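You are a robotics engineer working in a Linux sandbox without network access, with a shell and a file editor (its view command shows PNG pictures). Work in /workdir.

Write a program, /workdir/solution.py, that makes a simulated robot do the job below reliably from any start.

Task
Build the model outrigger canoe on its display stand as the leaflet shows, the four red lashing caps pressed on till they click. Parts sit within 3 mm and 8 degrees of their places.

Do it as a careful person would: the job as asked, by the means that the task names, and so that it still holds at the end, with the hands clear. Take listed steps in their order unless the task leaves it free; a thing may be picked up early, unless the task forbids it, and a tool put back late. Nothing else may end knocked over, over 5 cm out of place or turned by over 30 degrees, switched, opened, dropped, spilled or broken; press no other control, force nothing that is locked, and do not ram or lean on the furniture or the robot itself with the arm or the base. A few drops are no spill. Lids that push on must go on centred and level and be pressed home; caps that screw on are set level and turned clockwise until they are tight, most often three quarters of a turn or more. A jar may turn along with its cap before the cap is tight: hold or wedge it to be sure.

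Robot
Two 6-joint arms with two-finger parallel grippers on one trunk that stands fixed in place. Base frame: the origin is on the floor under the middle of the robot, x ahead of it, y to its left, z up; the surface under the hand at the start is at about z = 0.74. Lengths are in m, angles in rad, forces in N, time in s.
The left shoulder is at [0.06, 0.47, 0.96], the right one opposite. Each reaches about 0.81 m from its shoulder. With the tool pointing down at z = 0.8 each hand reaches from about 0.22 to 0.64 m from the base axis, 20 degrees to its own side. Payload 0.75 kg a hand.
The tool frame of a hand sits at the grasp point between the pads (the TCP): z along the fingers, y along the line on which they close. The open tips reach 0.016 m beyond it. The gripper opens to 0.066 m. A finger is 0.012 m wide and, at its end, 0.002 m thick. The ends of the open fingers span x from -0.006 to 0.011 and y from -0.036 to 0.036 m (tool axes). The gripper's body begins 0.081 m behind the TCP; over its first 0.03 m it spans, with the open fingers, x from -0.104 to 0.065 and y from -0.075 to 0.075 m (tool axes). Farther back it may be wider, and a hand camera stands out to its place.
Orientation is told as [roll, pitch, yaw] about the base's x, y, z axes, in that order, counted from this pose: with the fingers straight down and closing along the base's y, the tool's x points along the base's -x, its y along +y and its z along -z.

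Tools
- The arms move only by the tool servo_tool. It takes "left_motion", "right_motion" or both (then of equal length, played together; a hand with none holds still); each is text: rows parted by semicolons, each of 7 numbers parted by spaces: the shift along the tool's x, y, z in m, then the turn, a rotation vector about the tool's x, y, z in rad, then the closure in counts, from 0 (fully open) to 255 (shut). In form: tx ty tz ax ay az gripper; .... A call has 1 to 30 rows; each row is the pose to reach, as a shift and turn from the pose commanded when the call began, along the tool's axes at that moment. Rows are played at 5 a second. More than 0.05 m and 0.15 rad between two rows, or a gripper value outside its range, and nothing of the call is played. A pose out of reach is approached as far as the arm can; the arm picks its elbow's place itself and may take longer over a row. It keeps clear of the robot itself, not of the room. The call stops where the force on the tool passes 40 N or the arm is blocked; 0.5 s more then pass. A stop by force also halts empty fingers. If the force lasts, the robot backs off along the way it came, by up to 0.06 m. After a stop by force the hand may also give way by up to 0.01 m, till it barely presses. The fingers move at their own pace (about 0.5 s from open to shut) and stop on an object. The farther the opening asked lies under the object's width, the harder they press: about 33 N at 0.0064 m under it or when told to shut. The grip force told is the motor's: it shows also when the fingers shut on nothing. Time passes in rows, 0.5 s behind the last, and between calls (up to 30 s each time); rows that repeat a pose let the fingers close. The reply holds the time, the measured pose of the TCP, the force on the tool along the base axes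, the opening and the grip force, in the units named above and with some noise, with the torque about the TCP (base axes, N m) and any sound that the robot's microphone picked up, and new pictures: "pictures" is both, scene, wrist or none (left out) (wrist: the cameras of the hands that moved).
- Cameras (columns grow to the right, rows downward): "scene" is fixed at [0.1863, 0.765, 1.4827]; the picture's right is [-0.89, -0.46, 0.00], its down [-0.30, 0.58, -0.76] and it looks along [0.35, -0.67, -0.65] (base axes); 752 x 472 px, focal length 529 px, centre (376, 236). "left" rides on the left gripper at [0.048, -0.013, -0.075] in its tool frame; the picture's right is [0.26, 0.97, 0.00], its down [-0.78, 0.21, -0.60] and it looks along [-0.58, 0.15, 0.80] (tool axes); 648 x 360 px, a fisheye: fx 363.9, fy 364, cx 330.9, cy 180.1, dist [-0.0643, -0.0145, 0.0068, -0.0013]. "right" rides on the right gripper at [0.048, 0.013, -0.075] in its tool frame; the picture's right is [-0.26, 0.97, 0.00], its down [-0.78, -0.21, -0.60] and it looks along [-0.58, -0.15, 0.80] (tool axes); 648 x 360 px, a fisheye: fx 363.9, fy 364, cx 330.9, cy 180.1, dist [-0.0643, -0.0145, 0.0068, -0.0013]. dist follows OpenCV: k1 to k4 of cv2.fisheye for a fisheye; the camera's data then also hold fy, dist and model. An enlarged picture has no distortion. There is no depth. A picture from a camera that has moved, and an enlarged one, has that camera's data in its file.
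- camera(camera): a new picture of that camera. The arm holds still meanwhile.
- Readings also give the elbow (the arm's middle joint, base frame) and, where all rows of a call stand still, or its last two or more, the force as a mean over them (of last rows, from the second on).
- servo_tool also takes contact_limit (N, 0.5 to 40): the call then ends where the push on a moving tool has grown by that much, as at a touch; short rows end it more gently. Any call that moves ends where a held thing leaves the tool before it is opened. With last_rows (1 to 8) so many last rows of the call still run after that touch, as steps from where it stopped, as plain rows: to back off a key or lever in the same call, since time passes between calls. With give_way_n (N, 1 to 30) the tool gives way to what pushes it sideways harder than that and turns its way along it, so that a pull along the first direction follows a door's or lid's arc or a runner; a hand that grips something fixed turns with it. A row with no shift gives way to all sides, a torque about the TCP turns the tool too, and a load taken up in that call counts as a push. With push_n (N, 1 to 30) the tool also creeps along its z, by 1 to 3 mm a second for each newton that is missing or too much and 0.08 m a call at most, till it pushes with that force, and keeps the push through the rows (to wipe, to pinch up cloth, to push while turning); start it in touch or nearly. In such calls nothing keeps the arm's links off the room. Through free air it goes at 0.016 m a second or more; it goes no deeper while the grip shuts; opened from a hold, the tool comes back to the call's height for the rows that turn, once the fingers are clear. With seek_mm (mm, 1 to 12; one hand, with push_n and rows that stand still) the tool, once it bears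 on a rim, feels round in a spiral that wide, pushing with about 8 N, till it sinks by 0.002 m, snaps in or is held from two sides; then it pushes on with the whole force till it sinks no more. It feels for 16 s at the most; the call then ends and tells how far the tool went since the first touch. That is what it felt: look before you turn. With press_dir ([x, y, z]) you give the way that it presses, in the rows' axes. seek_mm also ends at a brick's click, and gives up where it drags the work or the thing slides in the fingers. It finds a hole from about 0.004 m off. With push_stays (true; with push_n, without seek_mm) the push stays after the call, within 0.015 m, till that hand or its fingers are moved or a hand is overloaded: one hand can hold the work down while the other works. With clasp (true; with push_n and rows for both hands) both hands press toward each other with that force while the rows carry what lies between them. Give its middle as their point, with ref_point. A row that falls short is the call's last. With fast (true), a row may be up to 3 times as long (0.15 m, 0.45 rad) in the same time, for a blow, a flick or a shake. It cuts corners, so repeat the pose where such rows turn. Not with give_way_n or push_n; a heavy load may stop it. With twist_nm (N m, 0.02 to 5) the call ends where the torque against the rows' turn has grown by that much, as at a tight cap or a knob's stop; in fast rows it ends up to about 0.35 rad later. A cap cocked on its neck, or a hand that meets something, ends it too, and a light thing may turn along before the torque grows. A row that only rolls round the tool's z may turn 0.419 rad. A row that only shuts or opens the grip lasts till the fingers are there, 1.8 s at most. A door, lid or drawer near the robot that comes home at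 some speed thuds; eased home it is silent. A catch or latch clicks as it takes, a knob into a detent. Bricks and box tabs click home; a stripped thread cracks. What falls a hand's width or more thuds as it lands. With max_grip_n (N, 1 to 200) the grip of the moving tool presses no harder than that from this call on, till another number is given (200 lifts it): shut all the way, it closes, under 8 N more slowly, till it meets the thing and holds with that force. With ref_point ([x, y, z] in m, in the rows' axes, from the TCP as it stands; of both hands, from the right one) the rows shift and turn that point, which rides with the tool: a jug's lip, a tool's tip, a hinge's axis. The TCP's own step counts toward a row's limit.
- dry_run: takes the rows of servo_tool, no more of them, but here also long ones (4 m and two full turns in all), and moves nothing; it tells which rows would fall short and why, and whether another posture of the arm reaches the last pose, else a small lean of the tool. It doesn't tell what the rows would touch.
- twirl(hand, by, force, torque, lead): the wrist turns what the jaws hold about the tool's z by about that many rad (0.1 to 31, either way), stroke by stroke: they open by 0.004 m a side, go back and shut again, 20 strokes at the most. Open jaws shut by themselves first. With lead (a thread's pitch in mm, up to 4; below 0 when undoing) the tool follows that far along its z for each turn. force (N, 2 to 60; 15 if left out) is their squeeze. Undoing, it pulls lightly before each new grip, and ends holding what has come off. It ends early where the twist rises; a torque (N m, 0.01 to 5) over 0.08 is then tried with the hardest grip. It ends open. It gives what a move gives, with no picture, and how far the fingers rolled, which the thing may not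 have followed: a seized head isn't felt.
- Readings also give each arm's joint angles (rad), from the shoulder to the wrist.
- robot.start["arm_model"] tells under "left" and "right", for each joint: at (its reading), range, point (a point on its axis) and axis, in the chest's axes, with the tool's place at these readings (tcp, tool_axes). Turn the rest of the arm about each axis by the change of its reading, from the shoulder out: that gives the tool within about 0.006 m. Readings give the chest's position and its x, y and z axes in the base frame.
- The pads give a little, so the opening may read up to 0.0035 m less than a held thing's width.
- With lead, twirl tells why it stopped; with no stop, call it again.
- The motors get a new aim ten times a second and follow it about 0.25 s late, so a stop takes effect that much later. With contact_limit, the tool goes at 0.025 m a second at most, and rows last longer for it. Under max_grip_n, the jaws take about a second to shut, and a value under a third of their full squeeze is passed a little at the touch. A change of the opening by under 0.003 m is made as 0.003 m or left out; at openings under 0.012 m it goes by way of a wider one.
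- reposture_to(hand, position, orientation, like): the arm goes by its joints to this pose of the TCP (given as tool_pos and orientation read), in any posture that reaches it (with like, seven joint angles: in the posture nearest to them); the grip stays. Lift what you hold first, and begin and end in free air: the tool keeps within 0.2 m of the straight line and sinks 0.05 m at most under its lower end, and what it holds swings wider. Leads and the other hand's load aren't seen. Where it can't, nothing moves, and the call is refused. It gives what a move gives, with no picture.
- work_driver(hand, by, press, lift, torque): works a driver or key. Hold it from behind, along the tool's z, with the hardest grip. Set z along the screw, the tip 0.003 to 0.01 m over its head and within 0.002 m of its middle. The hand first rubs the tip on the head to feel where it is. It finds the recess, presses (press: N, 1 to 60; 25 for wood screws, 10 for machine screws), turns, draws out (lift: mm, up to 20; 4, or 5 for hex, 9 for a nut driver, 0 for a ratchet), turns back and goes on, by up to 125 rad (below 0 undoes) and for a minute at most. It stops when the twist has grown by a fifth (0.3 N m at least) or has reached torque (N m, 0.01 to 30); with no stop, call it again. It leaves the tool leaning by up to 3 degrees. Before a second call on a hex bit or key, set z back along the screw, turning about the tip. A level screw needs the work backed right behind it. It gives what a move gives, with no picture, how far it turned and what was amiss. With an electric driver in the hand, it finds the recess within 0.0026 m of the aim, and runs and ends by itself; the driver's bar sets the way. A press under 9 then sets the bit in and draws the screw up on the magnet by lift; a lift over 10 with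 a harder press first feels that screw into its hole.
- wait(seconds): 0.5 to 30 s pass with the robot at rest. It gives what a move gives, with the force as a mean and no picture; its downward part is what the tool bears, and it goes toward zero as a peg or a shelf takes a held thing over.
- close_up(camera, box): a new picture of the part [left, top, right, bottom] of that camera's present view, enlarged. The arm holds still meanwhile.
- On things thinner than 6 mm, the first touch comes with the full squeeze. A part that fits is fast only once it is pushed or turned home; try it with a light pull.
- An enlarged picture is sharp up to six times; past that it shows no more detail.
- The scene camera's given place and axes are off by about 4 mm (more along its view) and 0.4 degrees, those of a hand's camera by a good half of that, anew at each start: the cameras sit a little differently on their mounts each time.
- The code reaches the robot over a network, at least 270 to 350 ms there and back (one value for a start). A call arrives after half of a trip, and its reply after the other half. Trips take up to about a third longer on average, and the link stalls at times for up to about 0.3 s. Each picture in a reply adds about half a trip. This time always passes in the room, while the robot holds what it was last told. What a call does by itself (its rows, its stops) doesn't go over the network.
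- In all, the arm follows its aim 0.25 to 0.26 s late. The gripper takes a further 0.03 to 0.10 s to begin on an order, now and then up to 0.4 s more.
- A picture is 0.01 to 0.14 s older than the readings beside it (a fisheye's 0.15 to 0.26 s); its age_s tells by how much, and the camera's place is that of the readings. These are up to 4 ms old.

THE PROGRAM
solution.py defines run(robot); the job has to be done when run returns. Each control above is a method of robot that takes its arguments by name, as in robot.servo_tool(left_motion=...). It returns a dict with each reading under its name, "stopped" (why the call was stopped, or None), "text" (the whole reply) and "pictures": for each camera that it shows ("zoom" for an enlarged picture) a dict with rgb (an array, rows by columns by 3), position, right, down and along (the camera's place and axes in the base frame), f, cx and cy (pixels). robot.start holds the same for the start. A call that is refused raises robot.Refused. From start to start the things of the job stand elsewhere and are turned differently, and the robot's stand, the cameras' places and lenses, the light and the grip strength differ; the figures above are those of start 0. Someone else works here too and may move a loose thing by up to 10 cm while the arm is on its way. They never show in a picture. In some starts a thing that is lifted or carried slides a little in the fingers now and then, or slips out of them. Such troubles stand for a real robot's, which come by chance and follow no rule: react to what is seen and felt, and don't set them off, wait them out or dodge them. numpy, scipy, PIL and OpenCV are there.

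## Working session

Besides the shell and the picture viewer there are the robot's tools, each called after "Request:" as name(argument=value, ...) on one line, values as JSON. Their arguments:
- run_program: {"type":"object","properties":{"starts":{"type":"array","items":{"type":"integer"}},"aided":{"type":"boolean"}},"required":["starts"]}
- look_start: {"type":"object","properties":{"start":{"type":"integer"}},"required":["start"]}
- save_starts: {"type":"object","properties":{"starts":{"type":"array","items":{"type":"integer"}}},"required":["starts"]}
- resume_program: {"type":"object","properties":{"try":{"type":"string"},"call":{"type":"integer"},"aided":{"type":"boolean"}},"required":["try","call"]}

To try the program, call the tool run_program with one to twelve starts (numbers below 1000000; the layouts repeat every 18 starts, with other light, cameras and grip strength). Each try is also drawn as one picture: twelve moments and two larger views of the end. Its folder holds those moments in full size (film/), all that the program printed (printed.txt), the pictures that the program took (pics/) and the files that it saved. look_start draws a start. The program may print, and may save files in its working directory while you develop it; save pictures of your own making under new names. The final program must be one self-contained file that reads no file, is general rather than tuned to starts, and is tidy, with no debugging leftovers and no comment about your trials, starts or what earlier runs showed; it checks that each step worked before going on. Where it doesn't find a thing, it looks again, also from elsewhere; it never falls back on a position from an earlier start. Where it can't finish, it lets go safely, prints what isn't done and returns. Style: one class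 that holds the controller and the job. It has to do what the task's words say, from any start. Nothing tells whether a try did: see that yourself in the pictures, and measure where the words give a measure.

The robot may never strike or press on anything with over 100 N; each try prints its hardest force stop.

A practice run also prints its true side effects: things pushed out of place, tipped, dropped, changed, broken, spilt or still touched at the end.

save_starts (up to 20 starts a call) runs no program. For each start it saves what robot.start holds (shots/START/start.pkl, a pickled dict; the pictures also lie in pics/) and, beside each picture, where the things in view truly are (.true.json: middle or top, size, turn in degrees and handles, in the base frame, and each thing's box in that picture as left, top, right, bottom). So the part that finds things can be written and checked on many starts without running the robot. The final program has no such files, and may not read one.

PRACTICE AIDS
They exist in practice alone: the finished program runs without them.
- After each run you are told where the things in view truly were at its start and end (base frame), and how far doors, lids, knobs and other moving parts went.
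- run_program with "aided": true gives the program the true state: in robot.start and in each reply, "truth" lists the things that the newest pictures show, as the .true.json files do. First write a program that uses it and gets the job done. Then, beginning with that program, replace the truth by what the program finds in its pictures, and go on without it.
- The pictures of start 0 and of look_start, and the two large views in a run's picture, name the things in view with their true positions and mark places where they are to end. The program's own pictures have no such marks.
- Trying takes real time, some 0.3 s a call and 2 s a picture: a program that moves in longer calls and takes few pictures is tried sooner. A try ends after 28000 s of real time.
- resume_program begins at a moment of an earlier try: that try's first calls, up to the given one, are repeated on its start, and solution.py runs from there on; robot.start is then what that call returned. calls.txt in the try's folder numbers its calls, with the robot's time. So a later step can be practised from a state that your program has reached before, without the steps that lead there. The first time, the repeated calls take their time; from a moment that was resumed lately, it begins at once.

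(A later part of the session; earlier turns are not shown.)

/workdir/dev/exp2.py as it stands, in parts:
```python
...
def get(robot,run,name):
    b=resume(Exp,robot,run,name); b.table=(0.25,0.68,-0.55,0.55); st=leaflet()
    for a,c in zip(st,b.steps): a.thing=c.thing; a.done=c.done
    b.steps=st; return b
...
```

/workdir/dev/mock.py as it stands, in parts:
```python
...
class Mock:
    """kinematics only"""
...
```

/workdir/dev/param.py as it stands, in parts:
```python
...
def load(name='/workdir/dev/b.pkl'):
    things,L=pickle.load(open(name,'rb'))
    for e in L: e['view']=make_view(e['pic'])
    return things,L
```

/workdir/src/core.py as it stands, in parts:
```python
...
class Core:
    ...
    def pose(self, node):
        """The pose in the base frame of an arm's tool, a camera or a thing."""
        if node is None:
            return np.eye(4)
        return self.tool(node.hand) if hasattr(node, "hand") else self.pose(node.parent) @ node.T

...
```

```bash
cd /workdir; cat src/fit.py dev/exp2.py dev/devkit.py dev/aid.py dev/mock.py dev/t5.py dev/draw.py; cat dev/exp1.py
```

```text
from hands import *


class Fit(Hands):
    # -------------------------------------------------------------- fitting a part

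    def note(self, *words):
        pass

    def miss(self, step):
        """The twist from a part's place to where it is."""
        return untwist(inverse(self.goal(step)) @ self.pose(step.thing))

    def height(self, step):
        """How far the highest of a part's joints is from being home."""
        return (apply(inverse(self.goal(step)) @ self.pose(step.thing), step.points) - step.points)[:, 2].max()

    def above(self, step, height):
        """The tool's pose that has the held part this high over its place."""
        return self.goal(step) @ frame(p=Z * height) @ inverse(step.thing.T)

    def watch(self, step, hand):
        """Brings the other hand's camera to see the joints from another side."""
        other, T = OTHER[hand], self.above(step, 0)
        points = np.concatenate([apply(shifted(self.goal(step), Z * (step.depth + z)), step.points) for z in (0.003, 0.01)])
        busy = np.concatenate([self.arm_cloud(hand, self.solve(hand, shifted(T, Z * z)), 0.03, self.load(hand)) for z in (0, 0.05)])
        across = unit(points.mean(0) - (T @ self.arms[hand].camera.T)[:3, 3])
        view = self.viewpoint(other, points, (0.2, 0.36), busy, across, [step.thing])
        if view is not None:
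            self.travel(other, view, WIDEST)

    def inspect(self, step, hand):
        things = [step.thing, *[host.thing for host in step.hosts if host is step.hosts[0] is not None or host is not step.hosts[0]]][:3]
        things = list({id(thing): thing for thing in things}.values())
        points = np.concatenate([apply(self.pose(step.thing), step.points), apply(shifted(self.goal(step), Z * step.depth), step.points)])
        for camera in (hand, OTHER[hand]):
            scores = self.look(self.arms[camera].camera, things, points, 0.035)
            self.note("  ", camera, scores, "rel", self.rel(step))

    def rel(self, step):
        d = self.miss(step)
        return np.r_[d[:3] * 1e3, np.degrees(d[3:])].round(1)

    def present(self, step, hand):
        """Brings the held part over its place."""
        thing, points, width = step.thing, self.cloud(), self.arms[hand].grasp.width
        turns = KINDS[thing.kind].turns
        tools = self.goal(step) @ turns @ inverse(thing.T)
        costs = self.awkwardness(hand, tools, width, step.depth + 0.02) + [min(9, self.tightness(hand, T, width, points)) for T in tools]
        self.rename(thing, inverse(turns[np.argmin(costs)]))
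        self.carry(hand, shifted(self.goal(step), Z * (step.depth + 0.02)))
        self.watch(step, hand)
        self.loosen(thing, 0.5, 0.02)
        self.inspect(step, hand)
        self.settle(hand, self.above(step, step.depth + 0.004), apply(thing.T, step.points.mean(0)), [1, 1, 1.5])
        self.inspect(step, hand)
        self.settle(hand, self.above(step, step.depth + 0.003), apply(thing.T, step.points.mean(0)), [0.7, 0.7, 1.5])
        self.note("hover", self.rel(step))

    def wiggle(self, step, hand, height, radius):
        T, centre = self.above(step, height), apply(self.pose(step.thing), step.points.mean(0))
        sway = 8 * radius * (len(step.points) > 1)
        path = [frame(rotation(Z * sway * math.sin(2.3 * a)), centre + radius * np.array([math.cos(a), math.sin(a), 0])) @ shifted(T, -centre)
                for a in np.arange(9) * np.pi / 4]
        self.play(hand, [self.solve(hand, W) for W in (*path, T)], 0.05, learn=False)

    def lower(self, step, hand, until=1.2 * MM):
        aim = step.depth
        while True:
            aim = max(aim - 4 * MM, -3 * MM)
            self.slide(hand, self.above(step, aim), 0.03, learn=False)
            height = self.height(step)
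            self.note("  down", round(aim * 1e3, 1), self.rel(step), self.reading[hand + "_contact_force"])
            if height < until:
                return True
            if height - aim > 2.6 * MM:
                for radius in (1, 1.8, 2.6):
                    self.wiggle(step, hand, height - 3 * MM, radius * MM)
                    self.note("  wiggle", radius, self.rel(step), self.reading[hand + "_contact_force"])
                    if self.height(step) < max(height - 1.7 * MM, until):
                        break
                else:
                    return False
                aim = self.height(step)
                if aim < until:
                    return True

    def poke_poses(self, hand, point, points):
        """Poses in which the shut fingertips rest on a point from above, the best first, each with its cost."""
        turns = self.random.uniform([-np.pi, -0.8, -0.5], [np.pi, 0.8, 0.5], (400, 3)) * np.c_[np.ones(400), self.random.random((400, 2)) ** 2]
        tools = np.array([frame(rotation(Z * yaw) @ rotation([roll, lean, 0]) @ DOWN, point) for yaw, lean, roll in turns])
        tools = np.array([T @ frame(p=np.array([-3.5 + np.clip(T[2, 0] * 15, -3, 3), 0, -16]) * MM) for T in tools])
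        costs = self.awkwardness(hand, tools, 0)
        for i in np.argsort(costs)[:np.isfinite(costs).sum()]:
            if self.clearance(hand, self.solve(hand, shifted(tools[i], Z * 0.012)), points, 0) > 8 * MM:
                yield costs[i], tools[i]

    def lean_on(self, hand, q, force):
        """Pushes straight down from the posture q, by aiming each joint beyond it as its share of the force demands."""
        J = jacobian(hand, q + self.arms[hand].offset)
        push = -force * self.frames(hand, q)[-1][2, :3]
        aim = q + J.T @ np.r_[push, np.cross(PAD + Z * 0.005, push)] / STIFFNESS - self.lag(self.arms[hand], q, np.eye(6)[1])
        self.send(hand, [between(self.arms[hand].aim, tool_at(hand, aim), share) for share in (0.5, 1, 1)])

    def press(self, steps):
        """Presses home the two caps on the hull or on the float, with both hands so that it can't tip."""
        caps = dict(zip(HANDS, sorted(steps, key=lambda step: -self.middle(step.thing)[1])))
        tops = {hand: apply(self.pose(step.thing), Z * 0.016) for hand, step in caps.items()}
        points, pairs = self.cloud(), []
        for cost, T in itertools.islice(self.poke_poses("left", tops["left"], points), 25):
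            busy = np.concatenate([self.arm_cloud("left", self.solve("left", shifted(T, Z * z)), 0.03) for z in (-0.01, 0.03)])
            for more, W in itertools.islice(self.poke_poses("right", tops["right"], points), 25):
                if self.clearance("right", self.solve("right", W), busy, 0.02) > 0.025:
                    pairs.append((cost + more, {"left": T, "right": W}))
                    break
            if len(pairs) > 3:
                break
        poses = min(pairs, key=lambda pair: pair[0])[1]
        self.make_room("left", [poses["left"], shifted(poses["left"], Z * 0.03)])
        touch = {}
        for hand, step in caps.items():
            T = inverse(self.pose(step.thing)) @ poses[hand]
            self.travel(hand, shifted(poses[hand], Z * 0.025), 0)
            self.note(self.look(self.arms[hand].camera, [step.thing, step.hosts[0].thing, *self.fingers(self.arms[hand])], self.middle(step.thing), 0.04))
            self.settle(hand, shifted(self.pose(step.thing) @ T, Z * 0.006), PAD, [1.2, 1.2, 2])
            touch[hand] = self.pose(step.thing) @ T
        self.snap("hoverpress")
        for hand in HANDS:
            self.slide(hand, touch[hand], 0.03, learn=False)
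        touch, forces = {hand: self.joints(hand) for hand in HANDS}, dict.fromkeys(HANDS, 0)
        for force in (5, 10, 14, 18, 22, 26, 30):
            for hand, step in caps.items():
                if not all(step.clicked for step in steps) and (not step.clicked or forces[hand] < 0.5 * force):
                    forces[hand] = force
                    self.lean_on(hand, touch[hand], force)
                    step.clicked |= "heard" in self.reading
                    self.note(hand, force, ((self.tool(hand) - self.frames(hand, touch[hand])[-1])[:3, 3] * 1e3).round(1), self.reading[hand + "_contact_force"])
        for share in (0.4, 0):
            for hand in sorted(HANDS, key=forces.get, reverse=True):
                self.lean_on(hand, touch[hand], share * forces[hand])
        for hand in HANDS:
            self.slide(hand, shifted(self.frames(hand, touch[hand])[-1], Z * 0.03))
from devkit import *
from fit import *
class Exp(Dev,Fit):
    keep=True
    def note(b,*a): b.say(*a)
    def plan(b,*a,**k):
        c,h=super().plan(*a,**k); b.say('plan %.2f'%c,h.hand,h.grasp.point*1e3,h.grasp.T[:3,2],h.change and (h.change.T[:3,3],h.change.taker and h.change.taker.point*1e3)); return c,h
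    def pick(b,th,hand,g):
        super().pick(th,hand,g); b.say('grip',hand,b.opening(hand),b.reading[hand+'_finger_force'])
    def take(b,i):
        step=b.steps[i]; th=step.thing=next(t for t in b.things if t.kind==step.kind and t.parent is None); b.say('---',i,step.kind)
        hand=b.fetch(th,b.finishing(step,th)); b.present(step,hand); b.snap('hover%d'%i); return step,hand
    def letgo(b,step,hand):
        b.inspect(step,hand); b.release(hand,b.the('stand')); b.inspect(step,hand); step.done=True
    def do(b,i):
        step,hand=b.take(i); b.lower(step,hand); b.letgo(step,hand); b.snap('done%d'%i)
def get(robot,run,name):
    b=resume(Exp,robot,run,name); b.table=(0.25,0.68,-0.55,0.55); st=leaflet()
    for a,c in zip(st,b.steps): a.thing=c.thing; a.done=c.done
    b.steps=st; return b
def run(robot):
    b=get(robot,'027','done11')
    b.press(b.steps[8:10]); b.inspect(b.steps[8],'right'); b.snap('pressed1')
    b.press(b.steps[10:12]); b.inspect(b.steps[10],'right'); b.snap('pressed2')
    b.do(12); b.do(14)
"""development wrappers: logging, overlays, snapshots"""
from draw import *
import os,copy
class Dev:
    tag=''; keep=False
    def begin(s): s.views=[]; s.t0=time.time(); os.makedirs('o',exist_ok=True)
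    def say(s,*a): print('[%d %.0fs]'%(s.robot.n,s.reading['t']),*a,flush=True)
    def align(s,view,things):
        sc=super().align(view,things); n=s.robot.n
        im=draw(bright(view.rgb),s.outlines(view,things,700)); cv2.putText(im,'%d %s %s'%(n,view.camera.name,' '.join('%s%.2f'%((t.kind or 'f')[:3],x) for t,x in zip(things,sc))),(5,im.shape[0]-8),0,0.7,(255,255,0),2)
        cv2.imwrite('o/%04d.jpg'%n,im[...,::-1],[1,88])
        if s.keep:
            arm=view.camera.parent
            pickle.dump(dict(pic=s.robot.last['pictures']['zoom'],Tc=s.pose(view.camera),cam=view.camera.name,mount=view.camera.T,w={h:s.opening(h) for h in HANDS},tools={h:s.tool(h) for h in HANDS},q={h:s.joints(h) for h in HANDS},
                things=[(t.kind,s.pose(t),getattr(t.parent,'hand',None)) for t in s.things if t.found],tag=s.tag),open('o/%04d.pkl'%n,'wb'))
        return sc
    def send(s,hand,aims,**k):
        q0=s.joints(hand); a0=joints_for(hand,s.arms[hand].aim)
        try: super().send(hand,aims,**k)
        finally: pickle.dump(dict(n=s.robot.n,hand=hand,q0=q0,a0=a0,aims=[joints_for(hand,a) for a in aims[-3:]],count=len(aims),q=s.joints(hand),F=s.reading[hand+'_contact_force'],T=s.reading[hand+'_ft_torque']),open('moves.pkl','ab'))
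    def snap(s,name):
        d={k:v for k,v in vars(s).items() if k not in('robot','views')}; d['reading']={k:v for k,v in s.reading.items() if k!='pictures'}
        forms={id(v.form):k for k,v in KINDS.items()}
        class P(pickle.Pickler):
            def persistent_id(p,o): return forms.get(id(o))
        P(open('snap_%s_%d.pkl'%(name,s.robot.n),'wb')).dump(d)
    def unsnap(s,path):
        class U(pickle.Unpickler):
            def persistent_load(p,k): return KINDS[k].form
        vars(s).update(U(open(path,'rb')).load()); s.robot.n=int(path.split('_')[-1][:-4]); s.begin()
def sheet(run,ids,cols=4,size=480,out='/workdir/v/a.png'):
    import glob
    d=glob.glob('/workdir/runs/%s*'%run)[0]; fs=sorted(glob.glob(d+'/o/*.jpg'))
    fs=[f for f in fs if (ids[0]<=int(f[-8:-4])<=ids[1] if isinstance(ids,tuple) else int(f[-8:-4]) in ids)]
    tile([cv2.imread(f)[...,::-1] for f in fs],cols,size,out,['']*len(fs))
def resume(cls,robot,run,name):
    import glob
    b=cls.__new__(cls); b.robot=Tap(robot); b.unsnap(glob.glob('/workdir/runs/%s*/snap_%s_*.pkl'%(run,name))[-1]); return b
if __name__=='__main__': sheet(sys.argv[1],eval(sys.argv[2]),*map(int,sys.argv[3:]))
import sys; sys.path.insert(0,'/workdir/src')
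from core import *
import shapes,json,pickle,time
np.set_printoptions(precision=3,suppress=True,linewidth=170)
NAMES={'canoe display stand':'stand','canoe hull':'hull','outrigger float':'float','outrigger boom':'boom','canoe seat':'seat','bamboo platform':'platform','tiki figure':'tiki','little drum':'drum','carved prow':'prow','tall stern post':'stern','paddle':'paddle','large beige sail':'large_sail','small red sail':'small_sail','red lashing cap':'cap'}
def truth(s):
    d={}
    for c in('scene','left','right'):
        for t in json.load(open(f'/workdir/shots/{s%18}/pics/000_{c}.true.json'))['things']: d[(t['name'],tuple(t['centre']))]=t
    return list(d.values())
def layout(s,forms):
    """(name, pose) from the saved truth"""
    out=[]
    for t in truth(s):
        n=NAMES.get(t['name'])
        if not n: continue
        R=rotation(Z*np.radians(t['yaw']))
        if n=='prow' and t['tilt']>60: R=R@rotation(X*np.pi/2)
        elif n in('prow',): R=R@rotation(-Y*np.radians(t['tilt']))
        elif n in('stern','large_sail','small_sail'): R=R@rotation(Y*np.radians(t['tilt']))
        T=frame(R,np.array(t['centre'])-R@forms(n).centre)
        if t['foot_top_z'][0]<0.7405 and n!='prow' and t['tilt']==0: T[2,3]=TABLE
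        out.append((n,T))
        if n=='large_sail':
            x,y=t['centre'][0]*1e3,t['centre'][1]*1e3+7; z=740; a=-np.pi/2
            out+=[('sail_rack',placed(x,y-20,z,a)),('post_rack',placed(x-100,y-40,z,a)),('paddle_rack',placed(x-175,y-40,z,a))]
            if not any('red sail' in u['name'] for u in truth(s)): out.append(('small_sail',placed(x,y-82,743,a)@frame(rotation(Y*0.05))))
    return out
class Tap:
    """logs replies"""
    def __init__(s,robot): s.r=robot; s.start=robot.start; s.Refused=robot.Refused; s.n=0; s.t={}
    def __getattr__(s,name):
        f=getattr(s.r,name)
        def call(**kw):
            t=time.time(); r=f(**kw); s.n+=1; s.hear(name,r); s.t[name]=s.t.get(name,0)+time.time()-t; s.last=r; return r
        return call
    def hear(s,name,r):
        usual=('t','text','pictures','stopped','truth','chest position','chest axes','stops so far','arm_model')
        odd={k:v for k,v in r.items() if k not in usual and not k.startswith(('left_','right_')) and 'joints allow' not in k and 'of its own' not in k}
        if r.get('stopped'): odd['stopped']=r['stopped']
        if odd: print('   !!',s.n,name,str(odd)[:300],flush=True)
from aid import *
from PIL import Image
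class Mock:
    """kinematics only"""
    class Refused(Exception): pass
    def __init__(s,k):
        s.start=pickle.load(open(f'/workdir/shots/{k%18}/start.pkl','rb')); s.r={k:v for k,v in s.start.items() if k!='pictures'}; s.r['stopped']=None
        s.aim={h:frame(DOWN,s.start[h+'_tool_pos']) for h in HANDS}
    def set(s,h,T):
        s.aim[h]=T; s.r[h+'_tool_pos']=T[:3,3].tolist(); s.r[h+'_orientation']=Rotation.from_matrix(T[:3,:3]@DOWN).as_euler('xyz').tolist(); return dict(s.r)
    def reposture_to(s,hand,position,orientation): return s.set(hand,frame(Rotation.from_euler('xyz',orientation).as_matrix()@DOWN,position))
    def servo_tool(s,**kw):
        for h in HANDS:
            if h+'_motion' in kw:
                rows=np.array([[float(x) for x in r.split()] for r in kw[h+'_motion'].split(';')]); assert len(rows)<=30; P=[np.eye(4)]+[twist(r[:6]) for r in rows]
                for a,b in zip(P,P[1:]): assert norm((a-b)[:3,3])<=0.05 and angle(a,b)<=0.15
                s.r[h+'_grip_width']=float(np.interp(rows[-1,6],CLOSURES[1][::-1],CLOSURES[0][::-1])); s.r['t']+=0.2*len(rows)+0.8; s.set(h,s.aim[h]@P[-1])
        return dict(s.r)
    def close_up(s,camera,box):
        assert 0<=box[0]<box[2]<=648 and 0<=box[1]<box[3]<=360,box
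        return dict(pictures=dict(zoom=dict(rgb=np.zeros((648,648,3),np.uint8),f=500,cx=324,cy=324)))
import os; os.chdir('/tmp')
from mock import *
import importlib,sys
ex=importlib.import_module(sys.argv[1]); ex.Exp.sighted=lambda *a,**k:None; ex.Exp.keep=False
_get=ex.get
def get(robot,*a):
    b=_get(robot,*a); robot.r.update(b.reading); robot.aim={h:b.arms[h].aim for h in HANDS}; b.r=robot
    g=b.grip
    def grip(hand,o,**k):
        g(hand,o,**k)
        if o==0: b.reading[hand+'_grip_width']=b.want
    p=b.pick
    def pick(th,hand,gr): b.want=gr.width; p(th,hand,gr)
    b.grip=grip; b.pick=pick; b.snap=lambda n:None; return b
ex.get=get; ex.run(Mock(4))
from aid import *
def draw(rgb,lines,scale=1,cols=((0,255,0),(0,255,255),(255,0,255),(255,255,0),(80,160,255))):
    im=cv2.resize(np.ascontiguousarray(rgb),None,fx=scale,fy=scale,interpolation=cv2.INTER_CUBIC) if scale!=1 else np.array(rgb).copy()
    for i,l in enumerate(lines):
        for p in l.pixels:
            x,y=np.round((p+0.5)*scale-0.5).astype(int)
            if 0<=x<im.shape[1] and 0<=y<im.shape[0]: im[y,x]=cols[i%len(cols)]; im[y,min(x+1,im.shape[1]-1)]=cols[i%len(cols)]
    return im
def bright(rgb,g=0.65): return (255*(np.asarray(rgb)/255.)**g).astype(np.uint8)
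def tile(ims,cols,size=None,out='/workdir/v/a.png',labels=None):
    if size: ims=[cv2.resize(i,(size,int(size*i.shape[0]/i.shape[1])),interpolation=cv2.INTER_AREA) for i in ims]
    H=max(i.shape[0] for i in ims); W=max(i.shape[1] for i in ims); rows=-(-len(ims)//cols); S=np.zeros((rows*H,cols*W,3),np.uint8)
    for k,i in enumerate(ims):
        y,x=k//cols*H,k%cols*W; S[y:y+i.shape[0],x:x+i.shape[1]]=i
        cv2.putText(S,str(labels[k] if labels else k),(x+4,y+16),0,0.55,(255,255,0),2)
    cv2.imwrite(out,S[...,::-1])
from devkit import *
from hands import *
class Exp(Dev,Hands):
    keep=True
    def setup(b):
        b.begin()
        for t in pickle.load(open('/workdir/dev/b.pkl','rb'))[0]:
            th=b.add(t.kind); b.put(th,None,t.T); b.loosen(th,[1,1,0.1],[1e-3,1e-3,0.01])
        b.steps[0].thing=b.the('stand')
        for h in HANDS: b.anchor(h,b.solve(h,shifted(b.tool(h),Z*0.01)))
        for h in HANDS: b.travel(h,REST[h])
        big=[b.the(k) for k in('stand','hull','float')]; P=np.array([b.middle(t)+Z*0.03 for t in big])
        for h in HANDS:
            c=b.arms[h].camera; ray=None
            for w in (0.066,0.03,0.01):
                b.travel(h,b.viewpoint(h,P,(0.24,0.33),across=ray),w); ray=unit(P.mean(0)-b.pose(c)[:3,3])
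                b.tag='cal'; b.say(h,b.look(c,big)); b.tag='fingers'; f=b.fingers(b.arms[h]); b.say(b.look(c,f,[apply(b.pose(x),PAD) for x in f],0.02),b.opening(h))
            b.travel(h,REST[h],WIDEST)
        b.tag=''; b.say('scene',b.look(b.scene,big))
    def second(b,step,hand,T):
        other=OTHER[hand]; th=b.arms[hand].load; G=b.goal(step); P=np.concatenate([apply(shifted(G,Z*(step.depth+z)),step.points) for z in(0.003,0.01)])
        busy=np.concatenate([b.arm_cloud(hand,b.solve(hand,shifted(T,Z*z)),0.03,b.load(hand)) for z in(0,0.05)])
        V=b.viewpoint(other,P,(0.2,0.36),busy,unit(P.mean(0)-(T@b.arms[hand].camera.T)[:3,3]),[th])
        if V is not None: b.travel(other,V,WIDEST)
        else: b.say('no viewpoint')
    def check(b,step,hand):
        th=step.thing; things=[th]+list({id(h):h.thing for h in step.hosts}.values()); P=np.concatenate([apply(b.pose(th),step.points),apply(shifted(b.goal(step),Z*step.depth),step.points)])
        for h in(hand,OTHER[hand]):
            sc=b.look(b.arms[h].camera,things,P,0.035); b.say('  ',h,sc,'rel',b.rel(step))
    def rel(b,step):
        d=untwist(inverse(b.goal(step))@b.pose(step.thing)); return np.r_[d[:3]*1e3,np.degrees(d[3:])].round(1)
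    def take(b,step,th):
        cost,hand,g,turn=b.direct(step,th); b.rename(th,turn); step.thing=th; b.say(step.kind,hand,'cost %.2f'%cost,g.point*1e3,'z',g.T[:3,2])
        b.pick(th,hand,g); b.say('grip',b.opening(hand),b.reading[hand+'_finger_force']); b.slide(hand,shifted(b.tool(hand),Z*0.04)); return hand
    def hover(b,step,hand):
        th=step.thing; spec=KINDS[th.kind]; pts=b.cloud()
        st=[b.strain(hand,b.goal(step)@t@inverse(th.T),b.arms[hand].grasp,pts,Z*0.03) for t in spec.turns]; b.rename(th,inverse(spec.turns[int(np.argmin(st))]))
        tg=lambda h:shifted(b.goal(step),Z*h)@inverse(th.T)
        b.make_room(hand,[tg(0),tg(0.06)],b.load(hand)); b.travel(hand,tg(step.depth+0.02)); b.second(step,hand,tg(0)); b.loosen(th,0.5,0.02); b.check(step,hand)
        pt=lambda:apply(th.T,step.points.mean(0))
        b.settle(hand,tg(step.depth+0.004),pt(),[1,1,1.5]); b.check(step,hand); b.settle(hand,tg(step.depth+0.003),pt(),[0.7,0.7,1.5]); b.say('hover',b.rel(step)); return tg
    def wiggle(b,step,hand,tg,h,r):
        T=tg(h); c=apply(b.pose(step.thing),step.points.mean(0)); two=len(step.points)>1
        path=[b.solve(hand,frame(p=c+r*MM*np.array([np.cos(a),np.sin(a),0]))@frame(rotation(Z*two*r*0.008*np.sin(2.3*a)))@frame(p=-c)@T) for a in np.arange(9)*np.pi/4]+[b.solve(hand,T)]
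        b.play(hand,path,0.05,learn=False)
    def lower(b,step,hand,tg):
        h=step.depth
        while True:
            h=max(h-0.004,-0.003); b.slide(hand,tg(h),0.03,learn=False); r=b.rel(step); b.say('  down',round(h*1e3,1),r,b.reading[hand+'_contact_force'])
            if r[2]<1.2: return True
            if r[2]-h*1e3>2.6:
                z=r[2]
                for rad in(1,1.8,2.6):
                    b.wiggle(step,hand,tg,(z-3)*MM,rad); r=b.rel(step); b.say('  wiggle',rad,r,b.reading[hand+'_contact_force'])
                    if r[2]<z-1.7 or r[2]<1.2: break
                else: return False
                if r[2]<1.2: return True
                h=r[2]*MM
    def letgo(b,step,hand):
        b.check(step,hand); b.release(hand,b.the('stand')); b.check(step,hand); step.done=True
    def drag(b,hand,to):
        st=b.the('stand'); spec=KINDS['stand']; pts=b.cloud([st]+[]); pts=np.concatenate([pts]+[apply(b.pose(t),t.form.skin) for t in b.things if t.parent is st])
        c=[b.strain(hand,b.pose(st)@g.T,g,pts,Z*0.01)+b.strain(hand,to@g.T,g,np.zeros((0,3)),Z*0.01) for g in spec.grasps]; g=spec.grasps[int(np.argmin(c))]; b.say('drag',min(c),g.point,g.T[:3,2])
        b.pick(st,hand,g); b.say('grip',b.opening(hand)); b.slide(hand,to@inverse(st.T),0.05,learn=False); b.say('pulled',untwist(inverse(to)@b.pose(st))*1e3,b.reading[hand+'_contact_force'])
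        c=frame(p=apply(b.tool(hand),PAD)); b.release(hand,None); W=b.pose(st); b.put(st,None,frame(rotation(Z*heading(W)),[*W[:2,3],TABLE])); b.loosen(st,[3,3,0.1],[1e-3,1e-3,0.12],c)
        b.say(b.look(b.scene,[st]),untwist(inverse(to)@b.pose(st))*1e3); b.say(b.look(b.arms[hand].camera,[st]),untwist(inverse(to)@b.pose(st))*1e3)
    def do(b,i):
        step=b.steps[i]; th=next(t for t in b.things if t.kind==step.kind and t.parent is None); hand=b.take(step,th); tg=b.hover(step,hand); b.snap('hover%d'%i); b.lower(step,hand,tg); b.letgo(step,hand); b.snap('done%d'%i)
def run(robot):
    b=resume(Exp,robot,'013','cal'); b.steps=leaflet(); b.steps[0].thing=b.the('stand')
    b.do(1); b.drag('left',placed(455,60,740,-np.pi/2)); b.do(2); b.drag('left',placed(365,35,740,-np.pi/2)); b.snap('drag')
    for i in range(3,8): b.do(i)
```

View /workdir/start0/pics/000_scene.png

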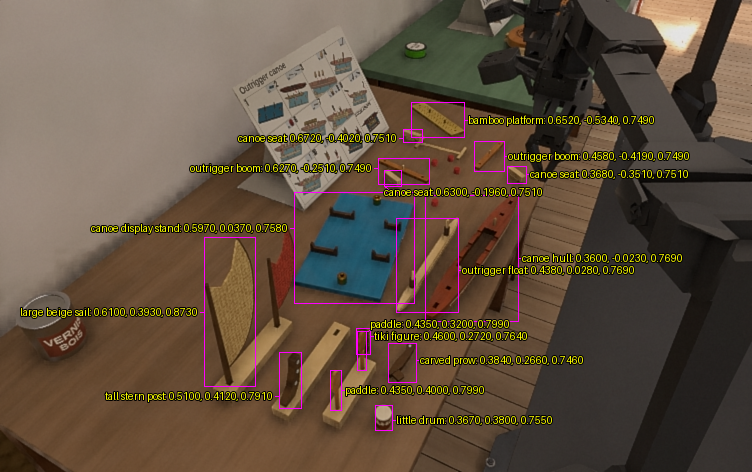

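View /workdir/v/leaf.png

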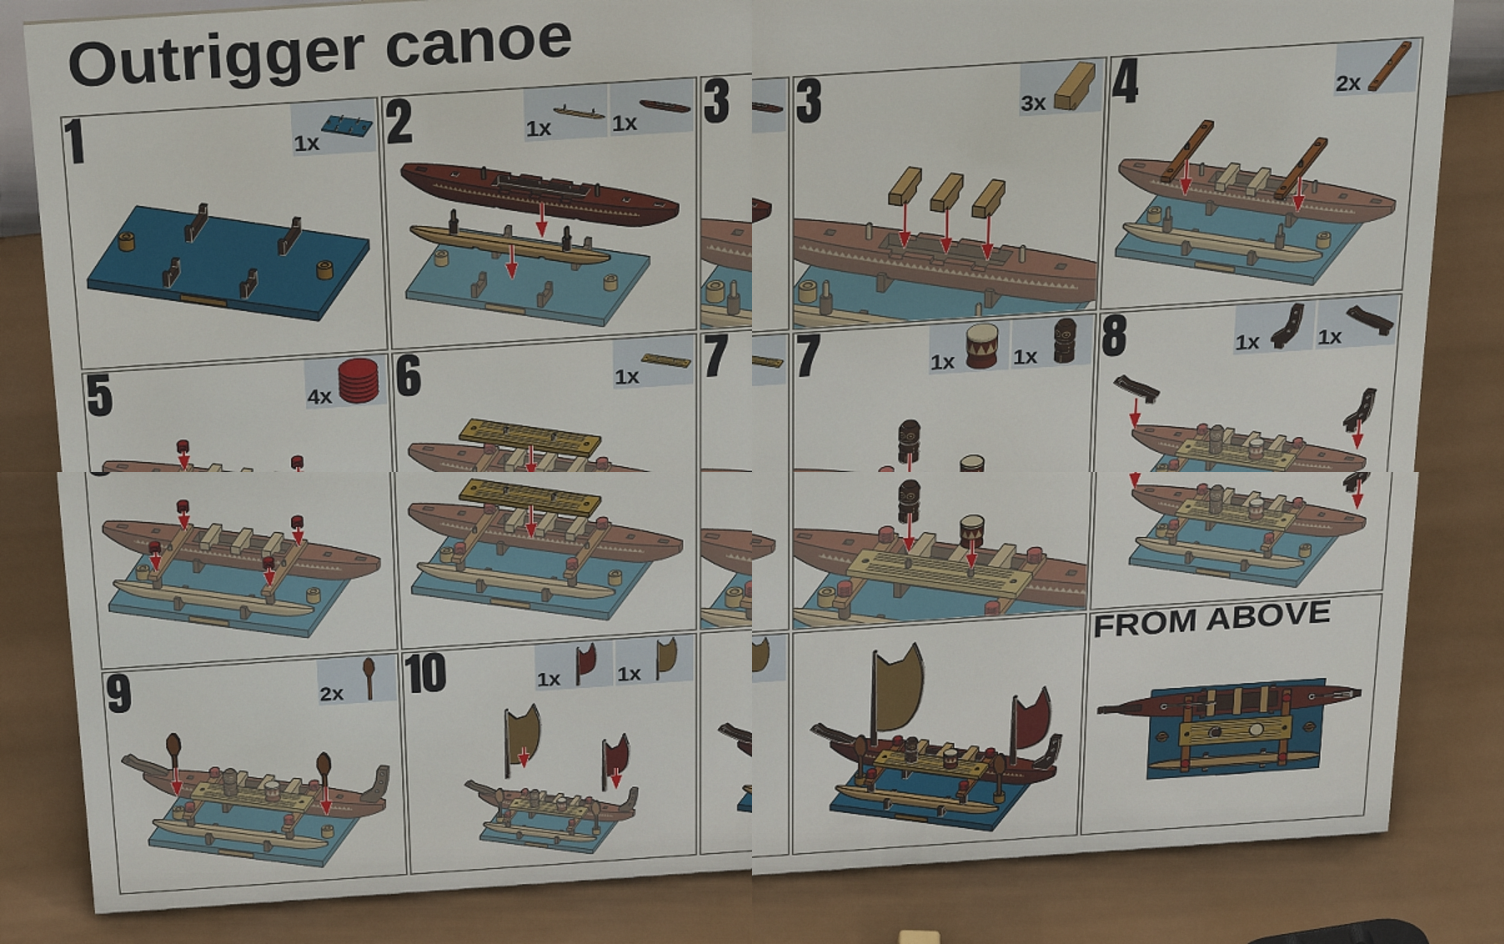

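```bash
cd /workdir; ls runs/029_start4 runs/029_start4/film shots/4 shots/4/pics; cat runs/029_start4/printed.txt | cut -c1-170 | tail -60
```

```text
runs/029_start4:
calls.txt
film
film.png
moves.pkl
o
pics
printed.txt
snap_done12_492.pkl
snap_done14_524.pkl
snap_hover12_480.pkl
snap_hover14_515.pkl
snap_hoverpress_413.pkl
snap_hoverpress_442.pkl
snap_pressed1_433.pkl
snap_pressed2_460.pkl
solution.py

runs/029_start4/film:
00_655s.png
01_690s.png
02_690s.png
03_728s.png
04_728s.png
05_769s.png
06_769s.png
07_811s.png
08_811s.png
09_854s.png
10_854s.png
11_871s.png

shots/4:
pics
start.pkl

shots/4/pics:
000_left.json
000_left.png
000_left.true.json
000_right.json
000_right.png
000_right.true.json
000_scene.json
000_scene.png
000_scene.true.json
[417 687s] right 5 [0.2 0.1 0. ] [0.3, 0.1, 12.1]
[418 689s] left 10 [ 0.1  0.5 -0.3] [4.7, -3.0, 16.2]
[419 690s] right 10 [ 0.5  0.1 -0.1] [-4.7, -5.1, 14.7]
[420 692s] left 14 [-0.3  1.2 -1.1] [-0.7, 0.2, 18.9]
[421 693s] right 14 [ 0.3 -0.1 -0.1] [-1.1, -1.7, 18.8]
[422 694s] left 18 [-0.3  1.4 -1.2] [6.1, -5.5, 23.6]
   !! 423 servo_tool {'heard': 'snap'}
[423 696s] right 18 [ 0.2 -0.3 -1.1] [3.4, 3.3, 23.0]
[424 697s] left 22 [-0.2  1.5 -1.3] [3.1, -3.6, 27.8]
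   !! 425 servo_tool {'heard': 'snap'}
[425 699s] left 26 [-0.   1.3 -2.1] [9.0, -8.2, 29.6]
[432 708s]    right [0.838 0.784] rel [-0.3 -0.3 -0.1  0.1  0.   0.2]
[433 708s]    left [  nan 0.801] rel [-0.3 -0.3 -0.1  0.1  0.   0.2]
[435 712s] [0.785 0.743 0.484 0.241]
[440 725s] [0.788 0.696 0.168 0.466]
[445 733s] left 5 [ 0.2 -0.   0. ] [1.8, -2.4, 12.2]
[446 734s] right 5 [ 0.1 -0.1 -0.2] [-4.7, -7.7, 8.3]
[447 736s] left 10 [ 0.1  0.2 -0.1] [-1.5, 4.8, 12.7]
[448 737s] right 10 [ 0.2 -0.2 -0.3] [-4.3, -5.8, 13.3]
[449 739s] left 14 [ 0.1  0.1 -0.4] [-1.4, 0.8, 16.0]
[450 740s] right 14 [-0.  -0.  -0.8] [7.4, 9.5, 21.5]
   !! 451 servo_tool {'heard': 'snap'}
[451 742s] left 18 [ 0.4  0.2 -0.9] [3.4, -4.5, 19.1]
   !! 452 servo_tool {'heard': 'snap'}
[452 743s] right 18 [ 0.1  0.1 -1.4] [2.6, 4.6, 19.5]
[459 752s]    right [0.8   0.712] rel [-0.5  0.1  0.1 -1.2  1.2 -1. ]
[460 752s]    left [  nan 0.752] rel [-0.5  0.1  0.1 -1.2  1.2 -1. ]
[460 752s] --- 12 platform
[460 752s] plan 0.52 right [20.  0.  6.] [-0.208  0.    -0.978] None
[466 763s] grip right 0.0449 23.1
[472 787s]    right [0.823 0.78  0.792] rel [-0.8 -3.5 24.   0.3 -0.6 -0.3]
[473 787s]    left [0.766 0.697 0.709] rel [-0.8 -2.9 24.8  1.3 -0.3 -0.3]
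[475 790s]    right [0.82  0.785 0.77 ] rel [-0.4  0.3 13.4 -0.2  0.  -0. ]
[476 790s]    left [0.762 0.704 0.672] rel [-0.4  0.8 13.8 -0.   0.1 -0. ]
[480 796s] hover [ 1.  -1.1 12.3 -0.2 -0.2  0.1]
[481 797s]   down 6.2 [ 1.3 -1.5  3.8 -0.4 -0.4  0.1] [-0.7, -0.9, 4.2]
[482 798s]   down 2.2 [ 0.6 -0.3  1.2 -0.   0.   0.1] [8.0, 9.0, 9.0]
[483 799s]   down -1.8 [-0.8  0.6  1.4  0.2  0.4 -0.1] [-12.4, -16.2, 5.1]
[484 802s]   wiggle 1 [-0.3  0.5  1.1  0.4  0.3  0. ] [17.1, 20.5, -1.7]
[485 805s]   wiggle 1.8 [-1.   0.7  1.   0.4  0.2  0.1] [17.6, 20.4, -1.7]
[486 808s]   wiggle 2.6 [-0.9  0.6  1.   0.2  0.1  0.2] [17.0, 21.4, -1.6]
[487 808s]    right [0.845 0.717 0.764] rel [-0.6  0.3  0.8  0.2  0.   0.3]
[488 808s]    left [0.754 0.638 0.71 ] rel [-0.6  0.3  0.7  0.3  0.1  0.3]
[491 813s]    right [0.84  0.746 0.758] rel [-0.7 -0.1  1.   0.  -0.4  0.3]
[492 813s]    left [0.779 0.664 0.66 ] rel [-0.6 -0.   0.7  0.7  0.1  0.2]
[492 813s] --- 14 drum
[492 813s] plan 0.13 left [ 0.  0. 19.] [ 0.  0. -1.] None
[500 833s] grip left 0.0223 22.7
[505 851s]    left [0.772 0.769] rel [-1.4  0.2 26.4 -0.4  0.4 -0.1]
[506 851s]    right [0.691 0.716] rel [-1.2 -0.1 26.4 -0.2  0.4 -0.1]
[511 857s]    left [0.766 0.783] rel [-0.3 -0.6 11.7 -0.3  0.2 -0.1]
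[512 857s]    right [0.698 0.738] rel [-0.  -0.7 11.6 -0.2  0.1 -0. ]
[515 862s] hover [ 0.4  0.1 13.8 -0.   0.   0. ]
[516 863s]   down 7.0 [ 0.  -0.   5.7 -0.   0.   0. ] [2.4, -4.4, 6.0]
[517 864s]   down 3.0 [ 0.  -0.1  2.1 -0.   0.   0. ] [2.2, -5.1, 5.8]
[518 865s]   down -1.0 [-0.2  0.1  0.4 -0.   0.   0.1] [6.4, -9.9, 12.3]
[519 865s]    left [0.766 0.792] rel [-0.2 -0.1  0.4 -0.3  0.1  0.1]
[520 865s]    right [0.697 0.736] rel [-0.1 -0.2  0.5 -0.3  0.   0.1]
[523 870s]    left [0.774 0.761] rel [-0.2 -0.1  1.  -0.8 -0.1 -0. ]
[524 870s]    right [0.72  0.743] rel [-0.2 -0.3  0.9 -0.4  0.1 -0. ]
```

View /workdir/runs/029_start4/film/11_871s.png

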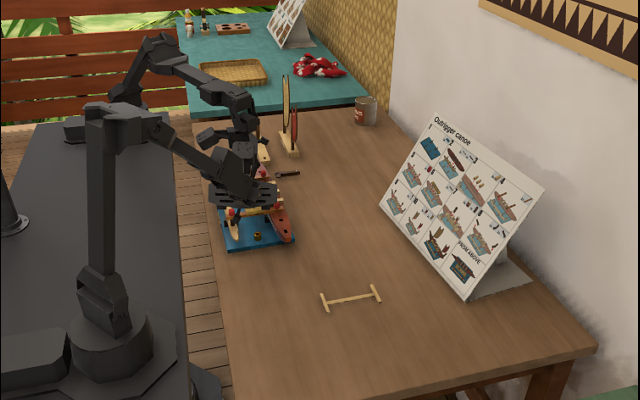

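```bash
cd /workdir/dev; cat > /tmp/a.py <<'E'
import sys; sys.path.insert(0,'/workdir/dev')
from mock import *
import exp2
b=exp2.get(Mock(4),'029','done14')
for t in b.things:
    T=b.pose(t); print(t.kind,getattr(t.parent,'kind',None),(T[:3,3]*1e3).round(1),np.degrees(Rotation.from_matrix(T[:3,:3]).as_euler('xyz')).round(1))
E
python /tmp/a.py; cat param.py; python - <<'E'
import json
for t in json.load(open('/workdir/shots/4/pics/000_scene.true.json'))['things']: print(t)
E
```

```text
stand None [370.5  38.6 740.1] [  0.    0.  -88.7]
hull stand [425.9  39.4 761. ] [ -0.3  -0.  -88.6]
float stand [310.   36.5 761.4] [  0.1  -0.  -88.5]
boom stand [370.6 -46.6 801.9] [  0.    0.2 -88.4]
boom stand [365.9 122.8 801.5] [  0.1  -1.5 -88.4]
seat stand [427.3  -6.7 787.3] [  0.4   0.  -88.5]
seat stand [426.9  40.4 787.5] [  0.3   1.2 -88.6]
seat stand [425.6  85.3 787.2] [  0.7  -0.7 -88.7]
platform stand [368.1  38.8 811.3] [  0.6  -0.1 -88.2]
tiki None [430.2 246.4 739.9] [  0.    0.  -78.1]
drum stand [368.9   3.  820.3] [  0.1  -0.  -88.2]
prow None [487.3 232.2 745.1] [ 89.2  -0.5 158.6]
stern None [460.4 474.7 759.9] [ -0.1   2.  -90. ]
paddle None [385.1 451.2 744.2] [ -0.2  -0.1 -90. ]
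paddle None [385.2 370.7 744.1] [ -0.1   0.  -90.1]
large_sail None [560.8 492.2 738.7] [ -0.3   2.9 -90.7]
sail_rack None [560.8 426.1 740. ] [  0.  -0. -90.]
post_rack None [460.4 401.  740.1] [  0.  -0. -90.]
paddle_rack None [385.1 411.  740. ] [  0.    0.  -89.9]
small_sail None [560.5 360.9 741. ] [ -0.5   2.5 -91.2]
rail None [ 538.7 -344.2  740. ] [ 0.   0.  90.3]
cap stand [428.  -45.3 809.8] [ -0.1   0.  -88.4]
cap stand [424.2 124.3 809.8] [  0.4   0.3 -89. ]
cap stand [312.2 -48.  810.2] [ -1.1   1.2 -89.6]
cap stand [307.8 121.4 810.3] [  0.    0.  -89.2]
"""shapes.py with its float literals as free parameters"""
from draw import *
import ast,forms as FM
SRC='/workdir/src/shapes.py'
class Model:
    def __init__(s):
        s.text=open(SRC).read(); tree=ast.parse(s.text); s.lits=[]
        class V(ast.NodeTransformer):
            def visit_FunctionDef(v,n): v.fn=n.name; return v.generic_visit(n)
            def visit_Constant(v,n):
                if isinstance(n.value,float):
                    s.lits.append((v.fn,n.lineno,n.col_offset,n.end_col_offset,n.value))
                    return ast.copy_location(ast.parse('P[%d]'%(len(s.lits)-1),mode='eval').body,n)
                return n
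        V.fn=''; s.code=compile(ast.fix_missing_locations(V().visit(tree)),'s','exec')
        s.P=np.array([l[4] for l in s.lits]); s.P0=s.P.copy(); s.ns={'P':s.P}; exec(s.code,s.ns)
        s.sd=np.array([0.03 if l[0] in('hull_shape','float_shape') and 0<l[4]<1 and round(l[4],1)!=l[4] else 1.5 for l in s.lits]); s.dep={}
    def make(s,n):
        return s.ns['finger_shape'](int(n[6:])) if n.startswith('finger') else s.ns[n+'_shape']()
    def build(s,n):
        f=s.make(n); s.ns['shape']=lambda *p,cuts=():np.concatenate([x.edges for x in p]); f.D={}
        for i in s.dep.get(n,range(len(s.P))):
            s.P[i]+=1e-3; D=(s.make(n)[:,:2]-f.edges[:,:2])/1e-3; s.P[i]-=1e-3
            if np.abs(D).max()>1e-7: f.D[i]=D
        s.dep[n]=list(f.D); s.ns['shape']=FM.shape; return f
    def write(s):
        L=s.text.split('\n')
        for (fn,ln,a,b,v),p,sd in sorted(zip(s.lits,s.P,s.sd),key=lambda x:(-x[0][1],-x[0][2])):
            L[ln-1]=L[ln-1][:a]+(('%.2f' if sd<0.1 else '%.1f')%p)+L[ln-1][b:]
        open(SRC,'w').write('\n'.join(L).replace('--',''))
def ray(e,px,z):
    v=make_view(e['pic']); d=e['Tc'][:3,:3]@np.r_[(np.array(px)-v.centre)/v.f,1]; o=e['Tc'][:3,3]; return o+d*(z-o[2])/d[2]
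def lines_of(M,F,things,e,count=260):
    v=e['view']; back=inverse(e['Tc']); items=[(t,F[t.kind],back@t.T) for t in things if t.set==e['set']]
    fing=[(F['finger%d'%k],inverse(e['mount'])@frame(p=Y*k*e['w']/2),3*MM) for k in(-1,1)]; out=[]
    for t,f,T in items:
        c=apply(T,f.centre)
        if c[2]<0.02 or norm(c)>0.3+3*f.radius or (np.abs(project(v,c)-324)>324+1.2*v.f*f.radius/c[2]).any(): continue
        near=[(g,W,0) for u,g,W in items if u is not t and norm(np.cross(apply(W,g.centre),unit(c)))<g.radius+1.5*f.radius]
        l=outline(v,f,T,near+fing,count)
        if len(l.points)>5: l.T=T; l.t=t; out.append(l)
    return out
def bundle(M,things,L,sched,free=None):
    n=len(M.P)+6*len(things)+6*len(L)
    for i,t in enumerate(things): t.at=len(M.P)+6*i
    for reach,width,fp in sched:
        F={k:M.build(k) for k in {t.kind for t in things}|{'finger1','finger-1'}}; H=np.zeros((n,n)); g=np.zeros(n); sc=[]
        sd=M.sd*fp*np.array([1 if free is None or any(l[0].startswith(k) for k in free) else 1e-4 for l in M.lits])+1e-6
        k=np.arange(len(M.P)); H[k,k]=1/sd**2; g[k]=(M.P0-M.P)/sd**2*0.3
        for t in things:
            I=np.linalg.inv(t.S); b=slice(t.at,t.at+6); H[b,b]+=I; g[b]+=I@untwist(inverse(t.T)@t.T0)
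        for j,e in enumerate(L):
            c=len(M.P)+6*len(things)+6*j; b=slice(c,c+6); I=np.linalg.inv(spread(5,0.015)); H[b,b]+=I; g[b]+=I@untwist(inverse(e['Tc'])@e['Tc0']); v=e['view']; e['H']=np.zeros((6,6)); s=[]
            for l in lines_of(M,F,things,e):
                rows=np.einsum('ni,nij->nj',l.normals,pixel_motion(v,l.points)); f=F[l.t.kind]
                off,tr=nearest_crossing(*crossings(v,l.pixels,l.normals,reach),np.zeros(len(rows)),width); s.append(tr)
                loc=rows[:,:3]@l.T[:3,:3]; ids=list(f.D)
                Jp=np.array([((f.D[i][l.edge,0]*(1-l.share[:,None])+f.D[i][l.edge,1]*l.share[:,None])*loc).sum(1) for i in ids]).reshape(len(ids),len(rows)).T
                J=np.c_[Jp,rows@adjoint(l.T),-rows]; idx=np.r_[ids,l.t.at+np.arange(6),c+np.arange(6)].astype(int)
                w=tr/(4+4*(0.25*MM*v.f/l.points[:,2])**2); H[np.ix_(idx,idx)]+=(J.T*w)@J; g[idx]+=(J.T*w)@off; e['H']+=(rows.T*w)@rows
            e['score']=np.concatenate(s).mean() if s else 0; sc.append(e['score'])
        d=np.linalg.solve(H,g); M.P+=d[:len(M.P)]
        for t in things: t.T=t.T@twist(d[t.at:t.at+6])
        for j,e in enumerate(L): c=len(M.P)+6*len(things)+6*j; e['Tc']=e['Tc']@twist(d[c:c+6])
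        print(reach,width,'score %.3f min %.2f'%(np.mean(sc),np.min(sc)))
    M.C=np.linalg.inv(H); return F
def coarse(M,F,things,e,kinds=None,S=spread(4,0.01)):
    ls=[l for l in lines_of(M,F,things,e,120) if kinds is None or l.t.kind in kinds]
    if not ls: return
    P=np.concatenate([l.points for l in ls]); d=hunt(e['view'],np.concatenate([l.pixels for l in ls]),np.concatenate([l.normals for l in ls]),-pixel_motion(e['view'],P),S); e['Tc']=e['Tc']@twist(d)
def show(M,things,L,ids,cols,size,out='/workdir/v/a.png',crop=None):
    F={k:M.make(k) for k in {t.kind for t in things}|{'finger1','finger-1'}}
    ims=[draw(bright(L[i]['view'].rgb),lines_of(M,F,things,L[i],900)) for i in ids]
    if crop: ims=[im[crop:-crop,crop:-crop] for im in ims]
    tile(ims,cols,size,out,ids)
def save(things,L,name='/workdir/dev/b.pkl'): pickle.dump((things,[{k:v for k,v in e.items() if k!='view'} for e in L]),open(name,'wb'))
def load(name='/workdir/dev/b.pkl'):
    things,L=pickle.load(open(name,'rb'))
    for e in L: e['view']=make_view(e['pic'])
    return things,L
{'name': 'canoe display stand', 'centre': [0.518, 0.05, 0.758], 'size': [0.3, 0.175, 0.036], 'yaw': -90.0, 'tilt': 0, 'foot_top_z': [0.74, 0.776], 'box': [309, 205, 409, 285]}
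{'name': 'canoe hull', 'centre': [0.317, 0.033, 0.769], 'size': [0.41, 0.047, 0.059], 'yaw': -87.0, 'tilt': 0, 'foot_top_z': [0.74, 0.799], 'box': [254, 202, 293, 305]}
{'name': 'outrigger float', 'centre': [0.383, 0.076, 0.769], 'size': [0.3, 0.02, 0.059], 'yaw': -91.0, 'tilt': 0, 'foot_top_z': [0.74, 0.799], 'box': [288, 207, 310, 278]}
{'name': 'outrigger boom', 'centre': [0.344, -0.452, 0.749], 'size': [0.015, 0.15, 0.019], 'yaw': 105.0, 'tilt': 0, 'foot_top_z': [0.74, 0.759], 'box': [282, 393, 365, 436]}
{'name': 'outrigger boom', 'centre': [0.593, -0.148, 0.749], 'size': [0.015, 0.15, 0.019], 'yaw': 71.0, 'tilt': 0, 'foot_top_z': [0.74, 0.759], 'box': [376, 280, 445, 291]}
{'name': 'canoe seat', 'centre': [0.425, -0.268, 0.751], 'size': [0.014, 0.052, 0.023], 'yaw': -16.0, 'tilt': 0, 'foot_top_z': [0.74, 0.763], 'box': [343, 320, 351, 342]}
{'name': 'canoe seat', 'centre': [0.319, -0.254, 0.751], 'size': [0.014, 0.052, 0.023], 'yaw': 146.0, 'tilt': 0, 'foot_top_z': [0.74, 0.763], 'box': [283, 324, 301, 347]}
{'name': 'canoe seat', 'centre': [0.404, -0.341, 0.751], 'size': [0.014, 0.052, 0.023], 'yaw': -107.0, 'tilt': 0, 'foot_top_z': [0.74, 0.763], 'box': [330, 352, 359, 367]}
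{'name': 'bamboo platform', 'centre': [0.531, -0.435, 0.753], 'size': [0.196, 0.046, 0.019], 'yaw': -66.0, 'tilt': 4, 'foot_top_z': [0.74, 0.767], 'box': [381, 348, 475, 427]}
{'name': 'tiki figure', 'centre': [0.43, 0.246, 0.764], 'size': [0.021, 0.021, 0.048], 'yaw': -78.0, 'tilt': 0, 'foot_top_z': [0.74, 0.788], 'box': [300, 191, 310, 210]}
{'name': 'little drum', 'centre': [0.305, 0.273, 0.755], 'size': [0.024, 0.024, 0.03], 'yaw': 162.0, 'tilt': 0, 'foot_top_z': [0.74, 0.77], 'box': [251, 197, 261, 211]}
{'name': 'carved prow', 'centre': [0.515, 0.229, 0.746], 'size': [0.078, 0.012, 0.046], 'yaw': 158.0, 'tilt': 90, 'foot_top_z': [0.74, 0.752], 'box': [323, 200, 353, 210]}
{'name': 'tall stern post', 'centre': [0.46, 0.462, 0.791], 'size': [0.048, 0.012, 0.092], 'yaw': -90.0, 'tilt': 2, 'foot_top_z': [0.744, 0.838], 'box': [299, 142, 306, 165]}
{'name': 'paddle', 'centre': [0.385, 0.45, 0.799], 'size': [0.022, 0.007, 0.11], 'yaw': -90.0, 'tilt': 0, 'foot_top_z': [0.744, 0.854], 'box': [274, 139, 279, 170]}
{'name': 'paddle', 'centre': [0.385, 0.37, 0.799], 'size': [0.022, 0.007, 0.11], 'yaw': -90.0, 'tilt': 0, 'foot_top_z': [0.744, 0.854], 'box': [278, 151, 283, 182]}
{'name': 'large beige sail', 'centre': [0.56, 0.443, 0.873], 'size': [0.094, 0.011, 0.26], 'yaw': -90.0, 'tilt': 3, 'foot_top_z': [0.741, 1.005], 'box': [332, 88, 341, 158]}
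```

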